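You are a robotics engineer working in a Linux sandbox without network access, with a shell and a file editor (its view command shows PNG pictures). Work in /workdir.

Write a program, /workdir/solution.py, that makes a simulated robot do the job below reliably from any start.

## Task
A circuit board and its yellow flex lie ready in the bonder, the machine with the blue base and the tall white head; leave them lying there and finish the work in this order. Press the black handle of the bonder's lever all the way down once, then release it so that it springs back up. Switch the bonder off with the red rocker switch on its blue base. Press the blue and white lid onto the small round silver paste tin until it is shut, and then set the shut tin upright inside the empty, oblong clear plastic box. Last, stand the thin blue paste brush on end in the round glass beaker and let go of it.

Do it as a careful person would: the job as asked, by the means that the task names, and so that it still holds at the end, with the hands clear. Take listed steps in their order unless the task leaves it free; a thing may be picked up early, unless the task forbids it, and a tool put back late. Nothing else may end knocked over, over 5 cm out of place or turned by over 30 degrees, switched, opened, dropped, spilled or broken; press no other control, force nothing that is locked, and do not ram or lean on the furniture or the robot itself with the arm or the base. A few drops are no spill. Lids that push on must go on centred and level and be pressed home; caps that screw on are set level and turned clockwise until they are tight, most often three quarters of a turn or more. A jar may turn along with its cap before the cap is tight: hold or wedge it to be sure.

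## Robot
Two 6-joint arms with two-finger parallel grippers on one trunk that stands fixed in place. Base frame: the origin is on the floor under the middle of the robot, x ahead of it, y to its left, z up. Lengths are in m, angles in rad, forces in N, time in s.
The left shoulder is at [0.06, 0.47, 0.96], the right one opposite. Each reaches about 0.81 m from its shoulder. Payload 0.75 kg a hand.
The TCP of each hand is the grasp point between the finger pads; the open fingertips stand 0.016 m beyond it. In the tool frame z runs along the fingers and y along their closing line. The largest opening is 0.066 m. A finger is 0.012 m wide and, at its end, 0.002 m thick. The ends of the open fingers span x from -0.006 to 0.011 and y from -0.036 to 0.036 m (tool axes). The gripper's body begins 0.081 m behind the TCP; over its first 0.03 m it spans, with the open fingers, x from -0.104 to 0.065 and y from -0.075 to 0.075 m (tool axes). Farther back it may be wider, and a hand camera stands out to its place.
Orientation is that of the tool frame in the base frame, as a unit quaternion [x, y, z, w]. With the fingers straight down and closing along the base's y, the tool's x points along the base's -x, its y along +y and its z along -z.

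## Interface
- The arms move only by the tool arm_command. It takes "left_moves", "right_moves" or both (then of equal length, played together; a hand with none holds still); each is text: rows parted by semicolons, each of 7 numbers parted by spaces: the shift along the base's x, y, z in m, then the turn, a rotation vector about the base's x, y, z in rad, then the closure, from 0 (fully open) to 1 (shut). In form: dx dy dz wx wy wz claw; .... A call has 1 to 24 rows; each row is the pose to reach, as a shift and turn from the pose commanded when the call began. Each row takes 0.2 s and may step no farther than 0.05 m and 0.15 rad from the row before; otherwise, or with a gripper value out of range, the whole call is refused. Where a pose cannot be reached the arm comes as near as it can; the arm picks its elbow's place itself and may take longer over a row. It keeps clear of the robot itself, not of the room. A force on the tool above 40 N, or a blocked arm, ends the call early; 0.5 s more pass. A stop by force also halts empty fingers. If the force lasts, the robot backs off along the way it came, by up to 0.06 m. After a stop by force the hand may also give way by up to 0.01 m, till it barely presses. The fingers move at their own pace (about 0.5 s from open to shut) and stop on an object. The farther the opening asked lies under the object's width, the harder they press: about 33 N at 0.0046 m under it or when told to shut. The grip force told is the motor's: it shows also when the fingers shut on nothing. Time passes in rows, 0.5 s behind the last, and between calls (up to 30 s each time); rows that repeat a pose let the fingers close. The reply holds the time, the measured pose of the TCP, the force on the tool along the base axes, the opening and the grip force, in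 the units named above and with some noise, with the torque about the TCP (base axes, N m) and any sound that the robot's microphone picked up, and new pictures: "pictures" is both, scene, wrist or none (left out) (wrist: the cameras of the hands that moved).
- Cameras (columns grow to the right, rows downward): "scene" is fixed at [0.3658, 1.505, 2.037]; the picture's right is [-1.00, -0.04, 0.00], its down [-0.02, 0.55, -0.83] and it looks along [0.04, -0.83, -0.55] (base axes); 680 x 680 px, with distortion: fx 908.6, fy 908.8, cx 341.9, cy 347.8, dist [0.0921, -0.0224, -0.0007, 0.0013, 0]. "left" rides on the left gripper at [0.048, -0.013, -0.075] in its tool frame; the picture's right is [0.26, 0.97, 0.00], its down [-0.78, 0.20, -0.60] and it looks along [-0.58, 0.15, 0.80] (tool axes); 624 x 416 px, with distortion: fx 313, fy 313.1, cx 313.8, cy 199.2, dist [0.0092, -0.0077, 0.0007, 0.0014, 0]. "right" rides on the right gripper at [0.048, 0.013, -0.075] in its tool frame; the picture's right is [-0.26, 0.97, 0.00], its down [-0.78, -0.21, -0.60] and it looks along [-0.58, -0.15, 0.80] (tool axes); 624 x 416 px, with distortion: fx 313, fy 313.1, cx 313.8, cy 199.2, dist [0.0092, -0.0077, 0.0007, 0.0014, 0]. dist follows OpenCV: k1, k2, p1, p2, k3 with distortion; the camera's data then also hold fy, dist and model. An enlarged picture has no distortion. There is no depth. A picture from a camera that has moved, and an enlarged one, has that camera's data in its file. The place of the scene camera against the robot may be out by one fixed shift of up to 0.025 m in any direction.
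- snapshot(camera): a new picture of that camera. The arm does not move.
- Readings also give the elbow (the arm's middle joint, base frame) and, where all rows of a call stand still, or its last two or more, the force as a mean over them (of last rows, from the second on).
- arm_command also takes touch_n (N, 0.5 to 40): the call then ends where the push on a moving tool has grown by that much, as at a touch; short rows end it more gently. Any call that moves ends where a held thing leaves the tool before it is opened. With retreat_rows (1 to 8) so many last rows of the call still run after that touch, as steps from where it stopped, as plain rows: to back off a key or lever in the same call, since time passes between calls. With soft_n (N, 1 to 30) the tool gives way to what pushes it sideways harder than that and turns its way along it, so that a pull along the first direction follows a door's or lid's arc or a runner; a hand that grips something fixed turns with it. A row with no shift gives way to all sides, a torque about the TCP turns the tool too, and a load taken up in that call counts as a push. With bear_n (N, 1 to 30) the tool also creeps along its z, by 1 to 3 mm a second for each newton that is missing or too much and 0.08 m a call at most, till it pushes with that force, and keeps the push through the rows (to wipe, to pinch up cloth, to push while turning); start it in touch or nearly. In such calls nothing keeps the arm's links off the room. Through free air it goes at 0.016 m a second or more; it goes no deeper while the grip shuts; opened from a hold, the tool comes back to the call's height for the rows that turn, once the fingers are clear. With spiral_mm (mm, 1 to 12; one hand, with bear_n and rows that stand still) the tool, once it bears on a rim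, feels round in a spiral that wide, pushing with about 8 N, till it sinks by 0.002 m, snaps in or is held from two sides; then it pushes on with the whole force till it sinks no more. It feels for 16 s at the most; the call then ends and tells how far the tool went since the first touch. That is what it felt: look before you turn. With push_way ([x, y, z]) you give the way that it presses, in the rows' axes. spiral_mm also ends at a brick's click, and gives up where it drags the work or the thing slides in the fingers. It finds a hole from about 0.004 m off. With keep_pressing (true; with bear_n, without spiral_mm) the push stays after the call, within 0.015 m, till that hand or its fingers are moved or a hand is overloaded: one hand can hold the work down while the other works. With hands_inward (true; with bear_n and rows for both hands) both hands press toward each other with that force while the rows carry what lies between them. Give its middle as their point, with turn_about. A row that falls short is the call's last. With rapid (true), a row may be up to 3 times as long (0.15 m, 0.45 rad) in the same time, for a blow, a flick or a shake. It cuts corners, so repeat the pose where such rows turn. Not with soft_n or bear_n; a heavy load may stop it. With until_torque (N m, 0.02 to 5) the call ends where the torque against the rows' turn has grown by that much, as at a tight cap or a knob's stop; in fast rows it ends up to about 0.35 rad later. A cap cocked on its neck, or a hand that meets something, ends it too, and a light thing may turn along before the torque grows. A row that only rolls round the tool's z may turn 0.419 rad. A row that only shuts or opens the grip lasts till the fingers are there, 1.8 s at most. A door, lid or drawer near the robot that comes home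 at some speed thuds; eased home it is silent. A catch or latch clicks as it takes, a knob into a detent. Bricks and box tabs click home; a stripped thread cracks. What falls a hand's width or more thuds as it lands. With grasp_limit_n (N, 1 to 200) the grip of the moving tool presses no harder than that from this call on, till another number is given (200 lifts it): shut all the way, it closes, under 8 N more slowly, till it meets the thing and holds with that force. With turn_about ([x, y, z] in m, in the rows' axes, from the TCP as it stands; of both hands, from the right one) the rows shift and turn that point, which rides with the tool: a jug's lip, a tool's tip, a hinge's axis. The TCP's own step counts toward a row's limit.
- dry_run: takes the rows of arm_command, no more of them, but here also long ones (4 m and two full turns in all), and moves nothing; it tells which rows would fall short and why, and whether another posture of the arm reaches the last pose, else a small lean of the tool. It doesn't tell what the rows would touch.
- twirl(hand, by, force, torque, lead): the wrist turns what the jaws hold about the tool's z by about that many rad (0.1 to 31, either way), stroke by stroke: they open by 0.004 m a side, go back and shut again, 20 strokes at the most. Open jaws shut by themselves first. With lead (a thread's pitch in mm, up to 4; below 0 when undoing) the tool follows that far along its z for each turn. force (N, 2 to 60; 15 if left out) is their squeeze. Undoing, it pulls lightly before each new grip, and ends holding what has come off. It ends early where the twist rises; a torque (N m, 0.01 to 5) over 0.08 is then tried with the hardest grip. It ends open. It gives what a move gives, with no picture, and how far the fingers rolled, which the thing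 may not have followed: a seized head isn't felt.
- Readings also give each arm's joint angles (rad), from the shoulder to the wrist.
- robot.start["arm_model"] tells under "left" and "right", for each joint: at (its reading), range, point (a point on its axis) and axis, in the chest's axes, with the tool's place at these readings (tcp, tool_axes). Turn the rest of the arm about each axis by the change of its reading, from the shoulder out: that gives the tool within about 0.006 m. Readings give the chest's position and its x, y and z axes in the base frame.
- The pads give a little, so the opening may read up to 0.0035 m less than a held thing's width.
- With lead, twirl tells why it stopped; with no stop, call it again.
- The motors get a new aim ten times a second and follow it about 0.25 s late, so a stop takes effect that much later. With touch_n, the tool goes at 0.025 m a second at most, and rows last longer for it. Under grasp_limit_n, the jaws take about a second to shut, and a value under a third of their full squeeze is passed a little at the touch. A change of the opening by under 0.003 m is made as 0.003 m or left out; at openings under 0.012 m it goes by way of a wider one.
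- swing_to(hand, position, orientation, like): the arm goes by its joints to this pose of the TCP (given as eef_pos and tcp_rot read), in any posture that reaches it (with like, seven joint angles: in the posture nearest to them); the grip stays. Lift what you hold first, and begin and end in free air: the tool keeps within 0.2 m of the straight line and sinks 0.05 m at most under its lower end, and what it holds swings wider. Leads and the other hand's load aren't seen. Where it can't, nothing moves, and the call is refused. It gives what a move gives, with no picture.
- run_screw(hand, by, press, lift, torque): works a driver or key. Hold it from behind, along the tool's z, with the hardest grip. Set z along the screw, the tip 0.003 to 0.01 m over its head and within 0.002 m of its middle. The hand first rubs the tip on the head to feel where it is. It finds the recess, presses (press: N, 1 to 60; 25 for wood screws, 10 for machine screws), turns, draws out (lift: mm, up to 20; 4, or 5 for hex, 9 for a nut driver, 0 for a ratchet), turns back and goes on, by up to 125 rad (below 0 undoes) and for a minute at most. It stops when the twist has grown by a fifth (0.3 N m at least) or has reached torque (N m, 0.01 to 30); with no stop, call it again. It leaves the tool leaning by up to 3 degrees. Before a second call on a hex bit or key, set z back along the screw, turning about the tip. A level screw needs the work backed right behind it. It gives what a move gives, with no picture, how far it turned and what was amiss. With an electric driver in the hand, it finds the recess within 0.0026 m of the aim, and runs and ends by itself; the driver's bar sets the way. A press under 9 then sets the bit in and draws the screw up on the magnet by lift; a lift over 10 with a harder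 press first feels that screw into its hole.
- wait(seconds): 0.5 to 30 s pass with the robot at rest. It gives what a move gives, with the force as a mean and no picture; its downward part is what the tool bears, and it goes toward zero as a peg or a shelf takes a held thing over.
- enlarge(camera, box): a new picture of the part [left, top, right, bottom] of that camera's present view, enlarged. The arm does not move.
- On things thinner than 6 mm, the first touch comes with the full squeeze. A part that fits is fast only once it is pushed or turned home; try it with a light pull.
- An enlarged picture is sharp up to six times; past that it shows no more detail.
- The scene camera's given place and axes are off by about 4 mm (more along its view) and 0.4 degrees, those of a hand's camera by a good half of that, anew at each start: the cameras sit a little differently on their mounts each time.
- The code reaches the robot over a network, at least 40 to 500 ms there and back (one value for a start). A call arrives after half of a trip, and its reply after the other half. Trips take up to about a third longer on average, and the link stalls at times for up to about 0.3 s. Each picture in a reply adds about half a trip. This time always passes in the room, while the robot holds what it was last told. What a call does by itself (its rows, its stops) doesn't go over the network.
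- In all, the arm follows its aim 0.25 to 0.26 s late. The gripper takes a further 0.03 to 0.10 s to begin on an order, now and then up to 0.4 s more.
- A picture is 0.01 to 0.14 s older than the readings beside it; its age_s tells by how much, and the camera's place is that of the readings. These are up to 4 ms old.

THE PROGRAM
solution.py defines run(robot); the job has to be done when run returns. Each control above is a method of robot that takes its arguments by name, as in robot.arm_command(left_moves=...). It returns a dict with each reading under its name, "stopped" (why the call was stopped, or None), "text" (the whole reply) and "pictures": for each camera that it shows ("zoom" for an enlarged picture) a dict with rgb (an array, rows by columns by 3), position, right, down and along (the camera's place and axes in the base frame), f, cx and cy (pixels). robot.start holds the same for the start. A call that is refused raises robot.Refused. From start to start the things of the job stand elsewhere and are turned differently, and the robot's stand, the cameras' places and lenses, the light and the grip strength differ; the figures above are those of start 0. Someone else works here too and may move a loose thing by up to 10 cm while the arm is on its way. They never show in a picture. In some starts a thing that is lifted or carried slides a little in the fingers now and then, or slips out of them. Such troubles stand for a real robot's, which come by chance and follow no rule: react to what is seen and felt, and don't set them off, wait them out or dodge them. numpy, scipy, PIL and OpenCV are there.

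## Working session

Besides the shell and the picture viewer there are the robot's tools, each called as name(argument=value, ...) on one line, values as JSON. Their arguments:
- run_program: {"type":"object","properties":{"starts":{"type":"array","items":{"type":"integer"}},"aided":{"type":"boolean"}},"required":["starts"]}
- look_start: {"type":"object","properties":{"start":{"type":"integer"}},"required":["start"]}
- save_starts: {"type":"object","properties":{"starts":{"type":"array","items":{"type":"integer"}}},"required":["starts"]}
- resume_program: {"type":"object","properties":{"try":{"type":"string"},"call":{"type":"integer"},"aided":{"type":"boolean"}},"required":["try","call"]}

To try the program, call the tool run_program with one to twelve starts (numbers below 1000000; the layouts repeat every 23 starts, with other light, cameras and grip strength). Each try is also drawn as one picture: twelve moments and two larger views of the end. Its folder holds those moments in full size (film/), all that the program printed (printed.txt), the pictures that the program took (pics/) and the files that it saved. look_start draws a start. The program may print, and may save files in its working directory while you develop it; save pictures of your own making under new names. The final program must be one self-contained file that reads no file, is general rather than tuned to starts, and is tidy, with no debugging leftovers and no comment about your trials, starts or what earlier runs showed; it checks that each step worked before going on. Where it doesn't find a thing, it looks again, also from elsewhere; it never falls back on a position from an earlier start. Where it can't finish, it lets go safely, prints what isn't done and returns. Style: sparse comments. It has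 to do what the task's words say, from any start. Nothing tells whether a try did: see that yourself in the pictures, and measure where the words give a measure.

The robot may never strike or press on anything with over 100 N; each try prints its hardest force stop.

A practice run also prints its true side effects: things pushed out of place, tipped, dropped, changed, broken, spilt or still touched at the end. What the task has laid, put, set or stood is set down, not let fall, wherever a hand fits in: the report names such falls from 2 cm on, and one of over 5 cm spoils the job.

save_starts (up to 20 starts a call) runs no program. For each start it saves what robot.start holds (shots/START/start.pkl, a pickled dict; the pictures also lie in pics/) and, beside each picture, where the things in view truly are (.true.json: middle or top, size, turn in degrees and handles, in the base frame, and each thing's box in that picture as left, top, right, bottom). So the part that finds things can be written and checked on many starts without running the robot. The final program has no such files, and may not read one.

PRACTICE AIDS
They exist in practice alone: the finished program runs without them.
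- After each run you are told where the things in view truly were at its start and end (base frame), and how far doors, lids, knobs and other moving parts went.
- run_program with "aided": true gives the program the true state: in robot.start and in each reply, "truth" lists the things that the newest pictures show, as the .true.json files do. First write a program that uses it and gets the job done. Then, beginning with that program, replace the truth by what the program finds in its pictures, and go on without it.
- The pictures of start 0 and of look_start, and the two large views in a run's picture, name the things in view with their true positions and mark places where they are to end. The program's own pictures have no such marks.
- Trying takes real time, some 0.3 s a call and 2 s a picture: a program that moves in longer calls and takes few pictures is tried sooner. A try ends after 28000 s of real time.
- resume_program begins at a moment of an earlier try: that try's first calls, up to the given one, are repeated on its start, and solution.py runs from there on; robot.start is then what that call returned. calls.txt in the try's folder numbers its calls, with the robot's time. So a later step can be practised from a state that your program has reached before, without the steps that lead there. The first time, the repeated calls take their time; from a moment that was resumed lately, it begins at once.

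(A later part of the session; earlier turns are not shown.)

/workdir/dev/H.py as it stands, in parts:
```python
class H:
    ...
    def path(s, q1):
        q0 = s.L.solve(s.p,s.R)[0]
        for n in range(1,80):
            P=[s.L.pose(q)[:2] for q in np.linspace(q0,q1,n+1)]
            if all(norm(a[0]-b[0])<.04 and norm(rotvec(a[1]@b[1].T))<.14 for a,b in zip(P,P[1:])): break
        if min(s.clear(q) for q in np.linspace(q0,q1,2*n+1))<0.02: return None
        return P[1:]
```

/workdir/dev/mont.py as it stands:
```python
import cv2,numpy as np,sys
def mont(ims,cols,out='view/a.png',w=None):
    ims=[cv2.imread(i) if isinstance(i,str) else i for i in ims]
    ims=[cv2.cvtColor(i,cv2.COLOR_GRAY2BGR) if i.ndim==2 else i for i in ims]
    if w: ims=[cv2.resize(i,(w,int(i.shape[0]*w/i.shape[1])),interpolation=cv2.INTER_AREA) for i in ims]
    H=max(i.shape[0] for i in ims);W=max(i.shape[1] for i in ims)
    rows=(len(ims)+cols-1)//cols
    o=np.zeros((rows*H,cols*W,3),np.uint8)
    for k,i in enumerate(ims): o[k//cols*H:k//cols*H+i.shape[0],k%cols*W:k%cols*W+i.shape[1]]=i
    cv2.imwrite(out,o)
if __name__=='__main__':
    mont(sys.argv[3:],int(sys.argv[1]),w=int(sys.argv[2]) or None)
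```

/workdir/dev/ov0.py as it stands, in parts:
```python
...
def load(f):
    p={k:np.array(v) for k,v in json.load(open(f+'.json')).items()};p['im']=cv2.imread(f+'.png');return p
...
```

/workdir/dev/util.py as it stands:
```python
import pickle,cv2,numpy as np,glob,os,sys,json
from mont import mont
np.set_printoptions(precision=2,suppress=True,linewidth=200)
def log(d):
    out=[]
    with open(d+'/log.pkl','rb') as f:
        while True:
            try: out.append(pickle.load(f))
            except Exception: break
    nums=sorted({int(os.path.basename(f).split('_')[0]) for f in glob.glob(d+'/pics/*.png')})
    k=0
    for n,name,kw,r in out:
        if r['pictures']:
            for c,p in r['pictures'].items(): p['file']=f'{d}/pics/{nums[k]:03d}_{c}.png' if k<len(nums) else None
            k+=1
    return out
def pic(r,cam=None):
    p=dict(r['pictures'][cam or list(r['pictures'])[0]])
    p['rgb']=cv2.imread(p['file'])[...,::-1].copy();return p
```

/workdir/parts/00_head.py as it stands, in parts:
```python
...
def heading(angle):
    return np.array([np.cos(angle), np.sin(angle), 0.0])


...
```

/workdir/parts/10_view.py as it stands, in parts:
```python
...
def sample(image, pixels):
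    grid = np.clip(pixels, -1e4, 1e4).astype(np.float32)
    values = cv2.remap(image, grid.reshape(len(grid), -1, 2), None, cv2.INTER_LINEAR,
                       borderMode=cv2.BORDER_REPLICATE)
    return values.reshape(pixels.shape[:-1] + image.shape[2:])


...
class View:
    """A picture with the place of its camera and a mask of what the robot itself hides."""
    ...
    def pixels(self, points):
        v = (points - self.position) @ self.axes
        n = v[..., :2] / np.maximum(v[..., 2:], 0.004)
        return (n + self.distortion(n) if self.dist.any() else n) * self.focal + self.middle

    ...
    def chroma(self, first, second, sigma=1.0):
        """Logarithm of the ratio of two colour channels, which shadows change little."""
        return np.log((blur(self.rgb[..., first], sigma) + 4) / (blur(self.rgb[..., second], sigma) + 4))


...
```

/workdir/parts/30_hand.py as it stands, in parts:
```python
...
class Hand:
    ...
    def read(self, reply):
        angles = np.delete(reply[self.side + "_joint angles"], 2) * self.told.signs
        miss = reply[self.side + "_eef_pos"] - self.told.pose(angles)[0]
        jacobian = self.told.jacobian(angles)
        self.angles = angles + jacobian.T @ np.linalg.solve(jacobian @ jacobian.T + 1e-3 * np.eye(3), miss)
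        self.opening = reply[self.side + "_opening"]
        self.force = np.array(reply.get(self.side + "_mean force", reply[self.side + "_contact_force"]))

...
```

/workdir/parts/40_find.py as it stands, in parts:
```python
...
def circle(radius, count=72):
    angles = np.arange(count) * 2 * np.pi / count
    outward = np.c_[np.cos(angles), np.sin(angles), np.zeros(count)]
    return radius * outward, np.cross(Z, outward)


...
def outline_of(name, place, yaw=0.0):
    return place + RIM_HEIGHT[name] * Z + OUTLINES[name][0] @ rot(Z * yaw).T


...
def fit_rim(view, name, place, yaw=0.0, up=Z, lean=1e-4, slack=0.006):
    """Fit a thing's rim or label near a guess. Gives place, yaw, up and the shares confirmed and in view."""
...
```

```bash
cd /workdir && cat > dev/t_rim.py <<'E'
import glob,time
exec(''.join(open(f).read() for f in sorted(glob.glob('parts/[0-5]*.py'))))
from util import *
def views(d):
    L=log(d);out=[];last=None;info={}
    for n,name,kw,r in L:
        if r['pictures']: last=r
        if name=='note' and 'things' in kw: info=kw
        if name=='note' and 'view' in kw:
            v=View(pic(last),kw['position'],kw['axes']);v.free=np.unpackbits(kw['free'])[:v.free.size].reshape(v.free.shape).astype(np.float32)
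            out.append((kw['view'],v))
    return out,info
def draw(im,v,P,col):
    for p in v.pixels(P): cv2.circle(im,(int(p[0]*16),int(p[1]*16)),20,col,-1,cv2.LINE_AA,4)
if __name__=='__main__':
    V,info=views('runs/007_start1');ims=[]
    for name,v in V:
        im=v.rgb[...,::-1].astype(np.uint8).copy()
        if name in ('box','tin','lid','beaker'):
            pl,yaw=info['things'][name];t=time.time()
            p,y,up,c,vis=fit_rim(v,name,pl,yaw)
            print(name,v.size,(p-pl)*1000,round(y-yaw,3),round(c,2),round(vis,2),round(time.time()-t,2))
            draw(im,v,outline_of(name,p,y),(0,0,255))
        ims.append(im)
    mont(ims[1::2],3,w=620)
E
python3 dev/t_rim.py
```

```text
box [624 416] [ 1.76 -1.54 -6.46] 0.019 0.84 0.84 0.03
box [624 414] [ 1.73 -1.34 -6.05] 0.019 0.84 0.86 0.02
tin [624 416] [ 1.56 -1.09  1.  ] -0.0 1.0 1.0 0.03
tin [624 414] [ 1.92 -1.23  1.17] -0.0 1.0 1.0 0.02
lid [624 416] [ 4.44 -0.45  0.44] 0.0 1.0 1.0 0.04
lid [624 414] [ 5.38 -0.87 -0.21] 0.0 1.0 1.0 0.03
beaker [624 416] [1.51 3.66 4.7 ] 0.0 0.74 1.0 0.03
beaker [624 414] [1.59 3.77 4.93] 0.0 0.74 1.0 0.02
```

View /workdir/view/a.png

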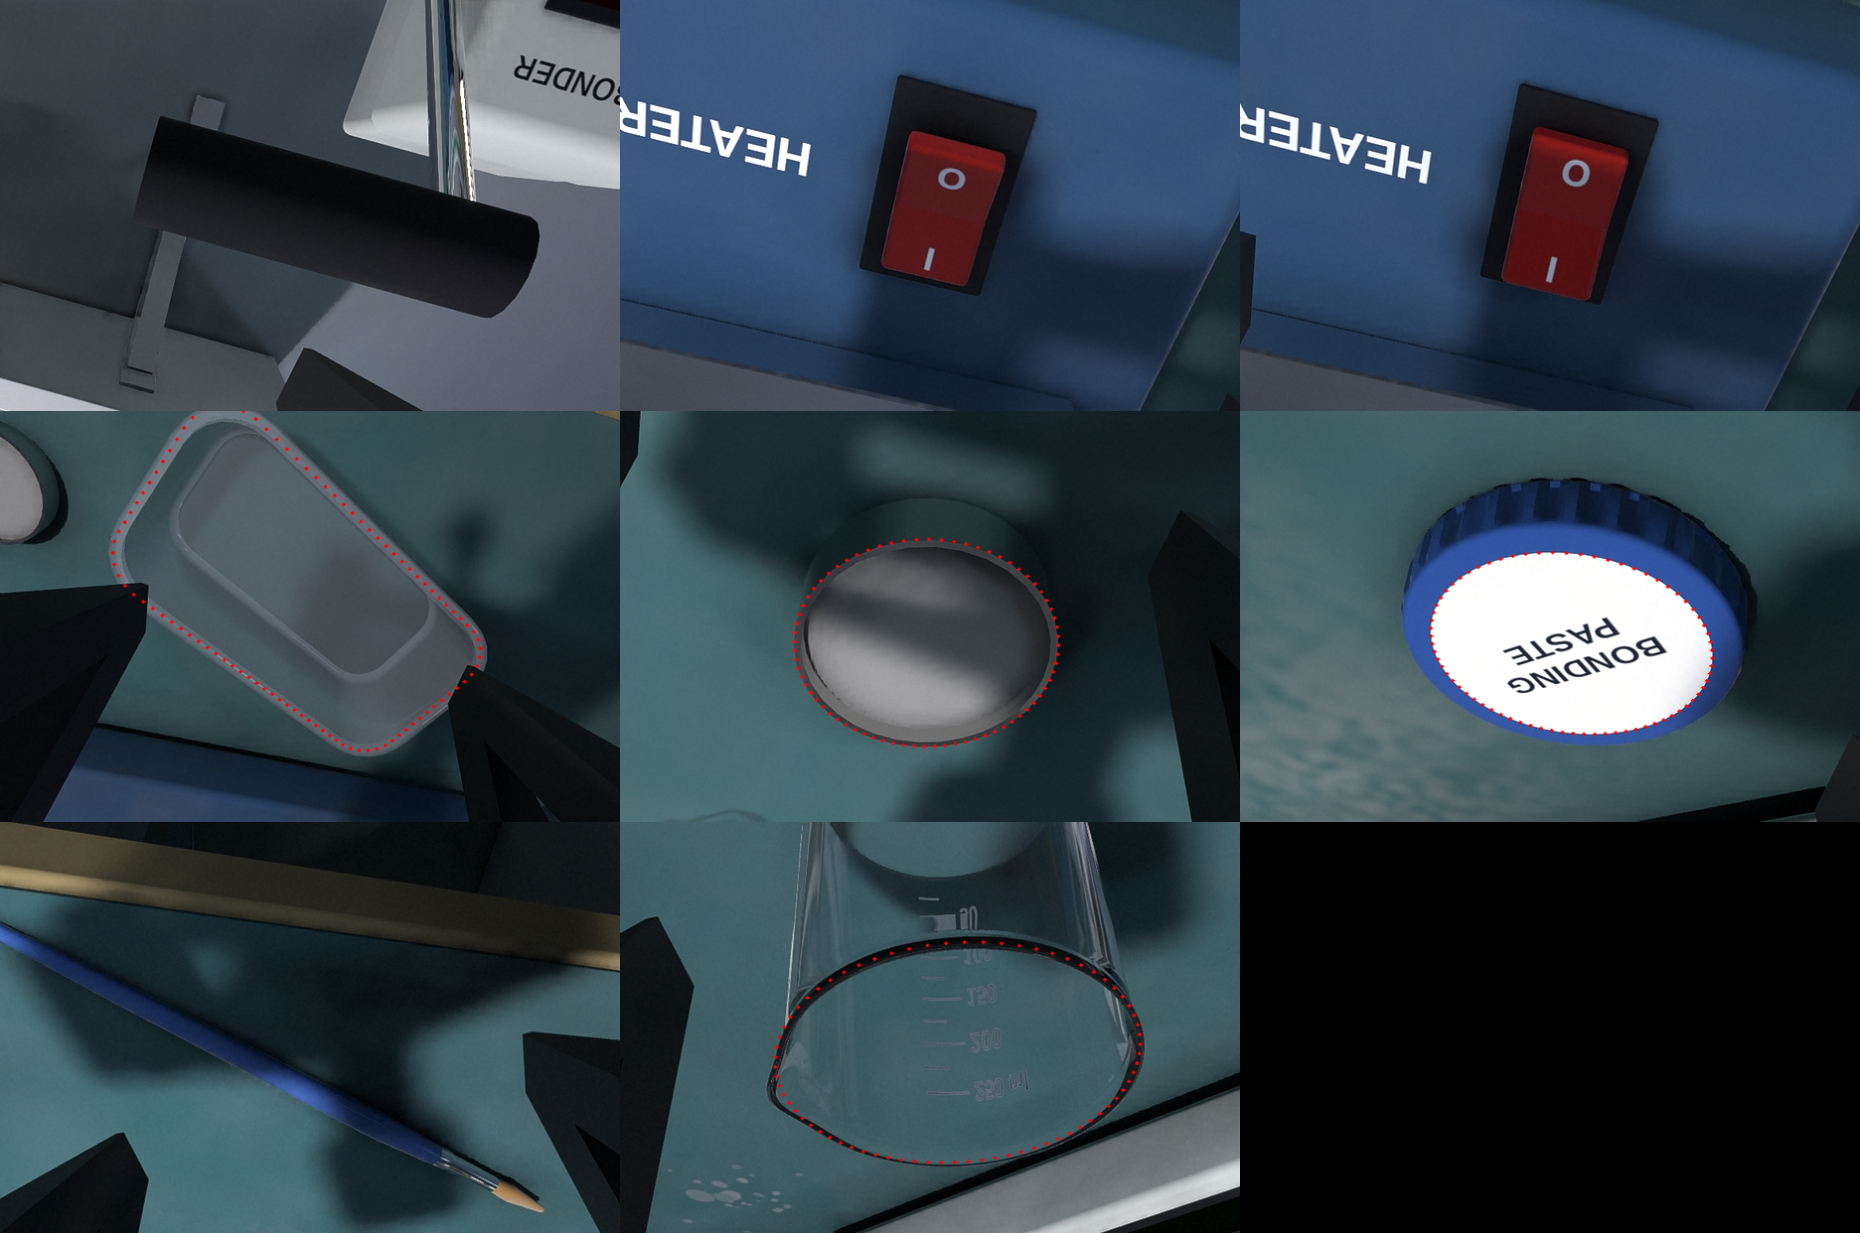

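```bash
cd /workdir && cat > dev/b1.py <<'E'
from t_rim import *
V,info=views('runs/007_start1');ims=[]
d=pickle.load(open('shots/1/start.pkl','rb'));print(np.array(d['arm_model']['right']['range']).T)
for name,v in V:
    if name=='brush':
        pl,yaw=info['things'][name]
        al,ac=np.arange(-.15,.15,.00025),np.arange(-.02,.02,.00025)
        P=pl+Z*.0045+al[None,:,None]*heading(yaw)+ac[:,None,None]*heading(yaw+np.pi/2)
        px=v.pixels(P);im=sample(v.rgb,px)[...,::-1].clip(0,255).astype(np.uint8).copy()
        for k in range(0,1200,40): im[:10 if k%200 else 25,k]=255
        ims+=[im,(sample(v.chroma(2,1,.7),px)*200+50).clip(0,255).astype(np.uint8),(sample(v.chroma(0,2,.7),px)*128+128).clip(0,255).astype(np.uint8)]
    if name=='box':
        pl,yaw=info['things'][name];pl=pl+[.0017,-.0012,0]
        al,ac=np.arange(-.1,.1,.00025),np.arange(-.06,.06,.00025)
        o=[]
        for z in (.060,.004):
            P=pl+Z*z+al[None,:,None]*heading(yaw)+ac[:,None,None]*heading(yaw+np.pi/2)
            im=(sample(v.rgb,v.pixels(P))[...,::-1]*1.7).clip(0,255).astype(np.uint8).copy();im[::40,::4]=255;im[::4,::40]=255;o.append(im)
        B=np.hstack(o)
A=np.vstack([i if i.ndim==3 else np.dstack([i]*3) for i in ims[:4]])
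cv2.imwrite('view/a.png',np.vstack([A,cv2.resize(B,(1200,360),interpolation=cv2.INTER_AREA)]))
E
python3 dev/b1.py
```

```text
[[-3.05 -1.82  0.    0.03 -3.05 -1.83 -3.05]
 [ 3.05  1.22  0.    3.11  3.05  2.2   3.05]]
```

View /workdir/view/a.png

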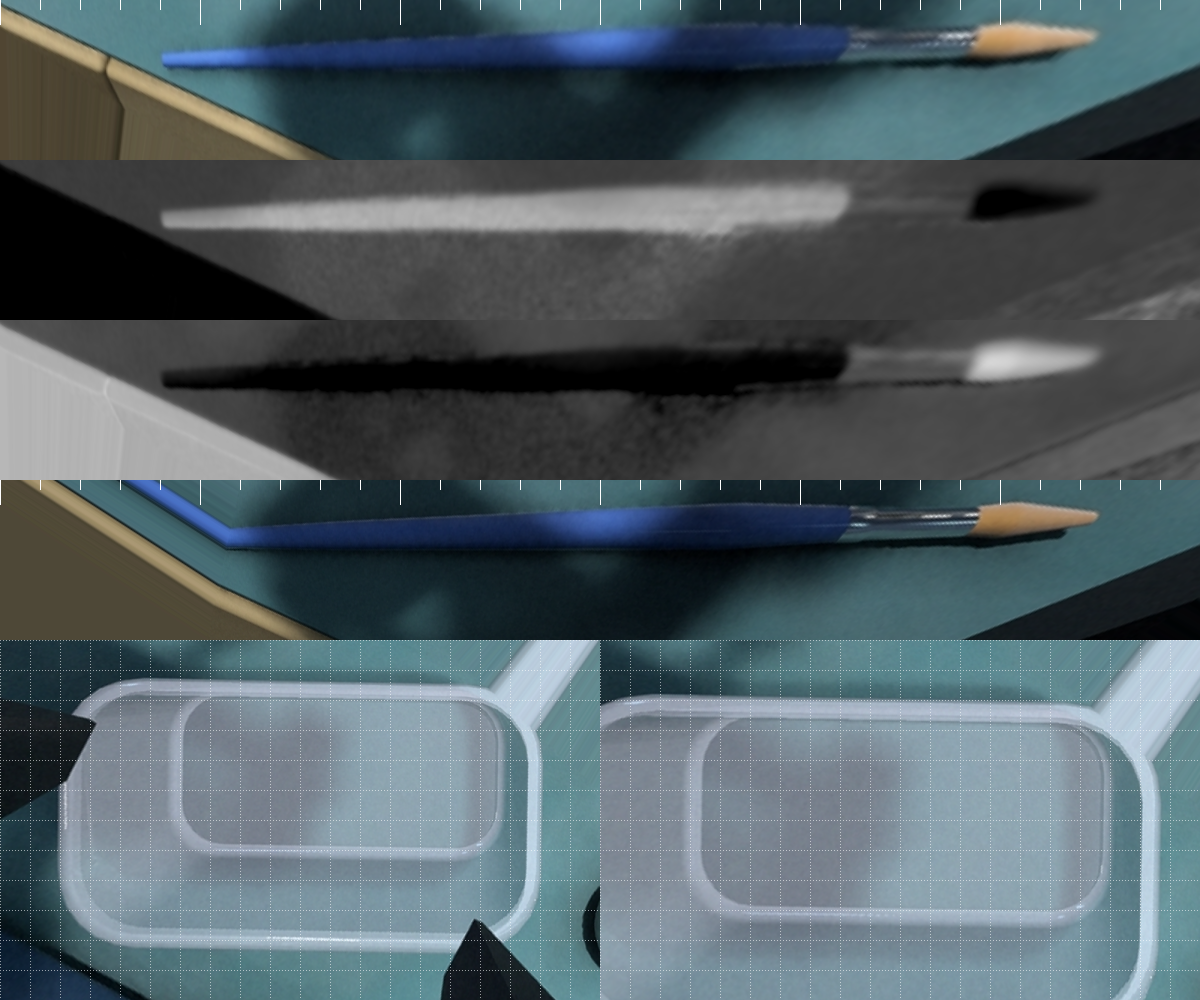

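```bash
cd /workdir && python3 - <<'E'
import sys;sys.path.insert(0,'dev')
from util import *
L=log('runs/007_start1')
for n,name,kw,r in L:
    if 'heard' in r.get('text',''):
        print(n,[k for k in r.keys()]);print(r['text']);break
print([ (n,r.get('heard')) for n,name,kw,r in L if 'heard' in r.get('text','')])
for n,name,kw,r in L:
    if name=='note' and 'lever' in kw: print(round(kw['lever'],2),kw['err']*1000,kw['force'])
E
```

```text
41 ['stopped', 'text', 't', 'left_eef_pos', 'left_tcp_rot', 'left_contact_force', 'left_moment', 'left_opening', 'left_finger_force', 'left_joint angles', 'left_elbow', 'right_eef_pos', 'right_tcp_rot', 'right_contact_force', 'right_moment', 'right_opening', 'right_finger_force', 'right_joint angles', 'right_elbow', "left joints allow a turn about the tool's z of", 'chest position', 'chest axes', 'heard', 'truth', 'pictures']
t: 68.5
left_eef_pos: [0.5806, 0.1464, 1.0821]
left_tcp_rot: [0.054, 0.775, -0.044, 0.628]
left_contact_force: [3.8, -1.1, 11.7]
left_moment: [-0.08, 0.2, -0.16]
left_opening: 0.0
left_finger_force: 26.3
left_joint angles: [0.737, 0.347, 0.0, 1.559, -1.702, 0.586, 1.864]
left_elbow: [0.1769, 0.3642, 1.2222]
right_eef_pos: [0.3004, -0.4697, 1.1583]
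right_tcp_rot: [-0.001, 1.0, 0.001, -0.004]
right_contact_force: [0.0, -0.6, -0.2]
right_moment: [0.03, -0.01, -0.03]
right_opening: 0.066
right_finger_force: 0.0
right_joint angles: [0.0, -0.335, 0.0, 1.583, 0.002, 1.902, -0.002]
right_elbow: [0.0182, -0.4699, 1.2628]
left joints allow a turn about the tool's z of: [4.887, -1.222]
chest position: [-0.0001, 0.0001, 0.96]
chest axes: [[1.0, 0.0, 0.0001], [0.0, 1.0, 0.0], [-0.0001, 0.0, 1.0]]
heard: thud
[(41, 'thud'), (65, 'click')]
0.0 [  1.99  -3.7  -14.61] [  8.5 -12.2  16.4]
0.1 [  3.27  -5.21 -19.76] [  8.8 -12.3  14.3]
0.2 [  4.95  -5.88 -24.32] [  7.8 -11.7  10.7]
0.3 [  6.24  -6.26 -29.67] [ 14.2 -15.9   9.1]
0.4 [  7.44  -4.84 -30.17] [ 16.  -15.8   5.8]
0.5 [  7.58  -3.02 -28.03] [ 15.  -14.1   5.7]
0.6 [  6.5   -1.38 -26.11] [ 16.1 -14.4   5. ]
0.7 [  5.97  -0.67 -20.1 ] [ 12.4 -10.4   4.5]
0.8 [  3.37   0.48 -12.17] [ 7.9 -6.6  6.6]
0.9 [-0.1   0.97 -2.01] [ 3.  -2.4  9.2]
1.0 [-0.17  0.76 -1.11] [ 1.3 -1.4  9.7]
1.1 [-0.89  0.49  0.36] [ 3.8 -1.1 11.7]
1.2 [ 0.05  0.81 -3.04] [ 7.2 -3.6 18.9]
1.1 [ 0.31  0.96 -3.34] [-3.9  2.2  7.3]
0.9 [  5.08   1.49 -24.78] [ 3.8  1.3 -2.4]
0.7 [  4.76  -2.29 -29.42] [-0.1  0.8 -4.4]
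0.5 [  4.3   -4.17 -31.68] [-0.1  0.9 -5.4]
0.3 [  0.5   -2.04 -15.26] [-13.1  12.4  -6.5]
0.1 [  2.17  -2.52 -17.26] [-15.7  14.1  -9.7]
-0.1 [ 3.65 -4.38 -1.7 ] [-21.7  17.2 -15. ]
3 [-3.06 -0.01 -3.02] [10.4  -0.28  3.9 ]
6 [-3.56 -0.11 -3.42] [0.2  0.38 4.7 ]
9 [-3.66 -0.11 -4.22] [-4.74  0.61  6.9 ]
12 [-3.55 -0.11 -4.31] [-4.35  0.58 12.09]
```

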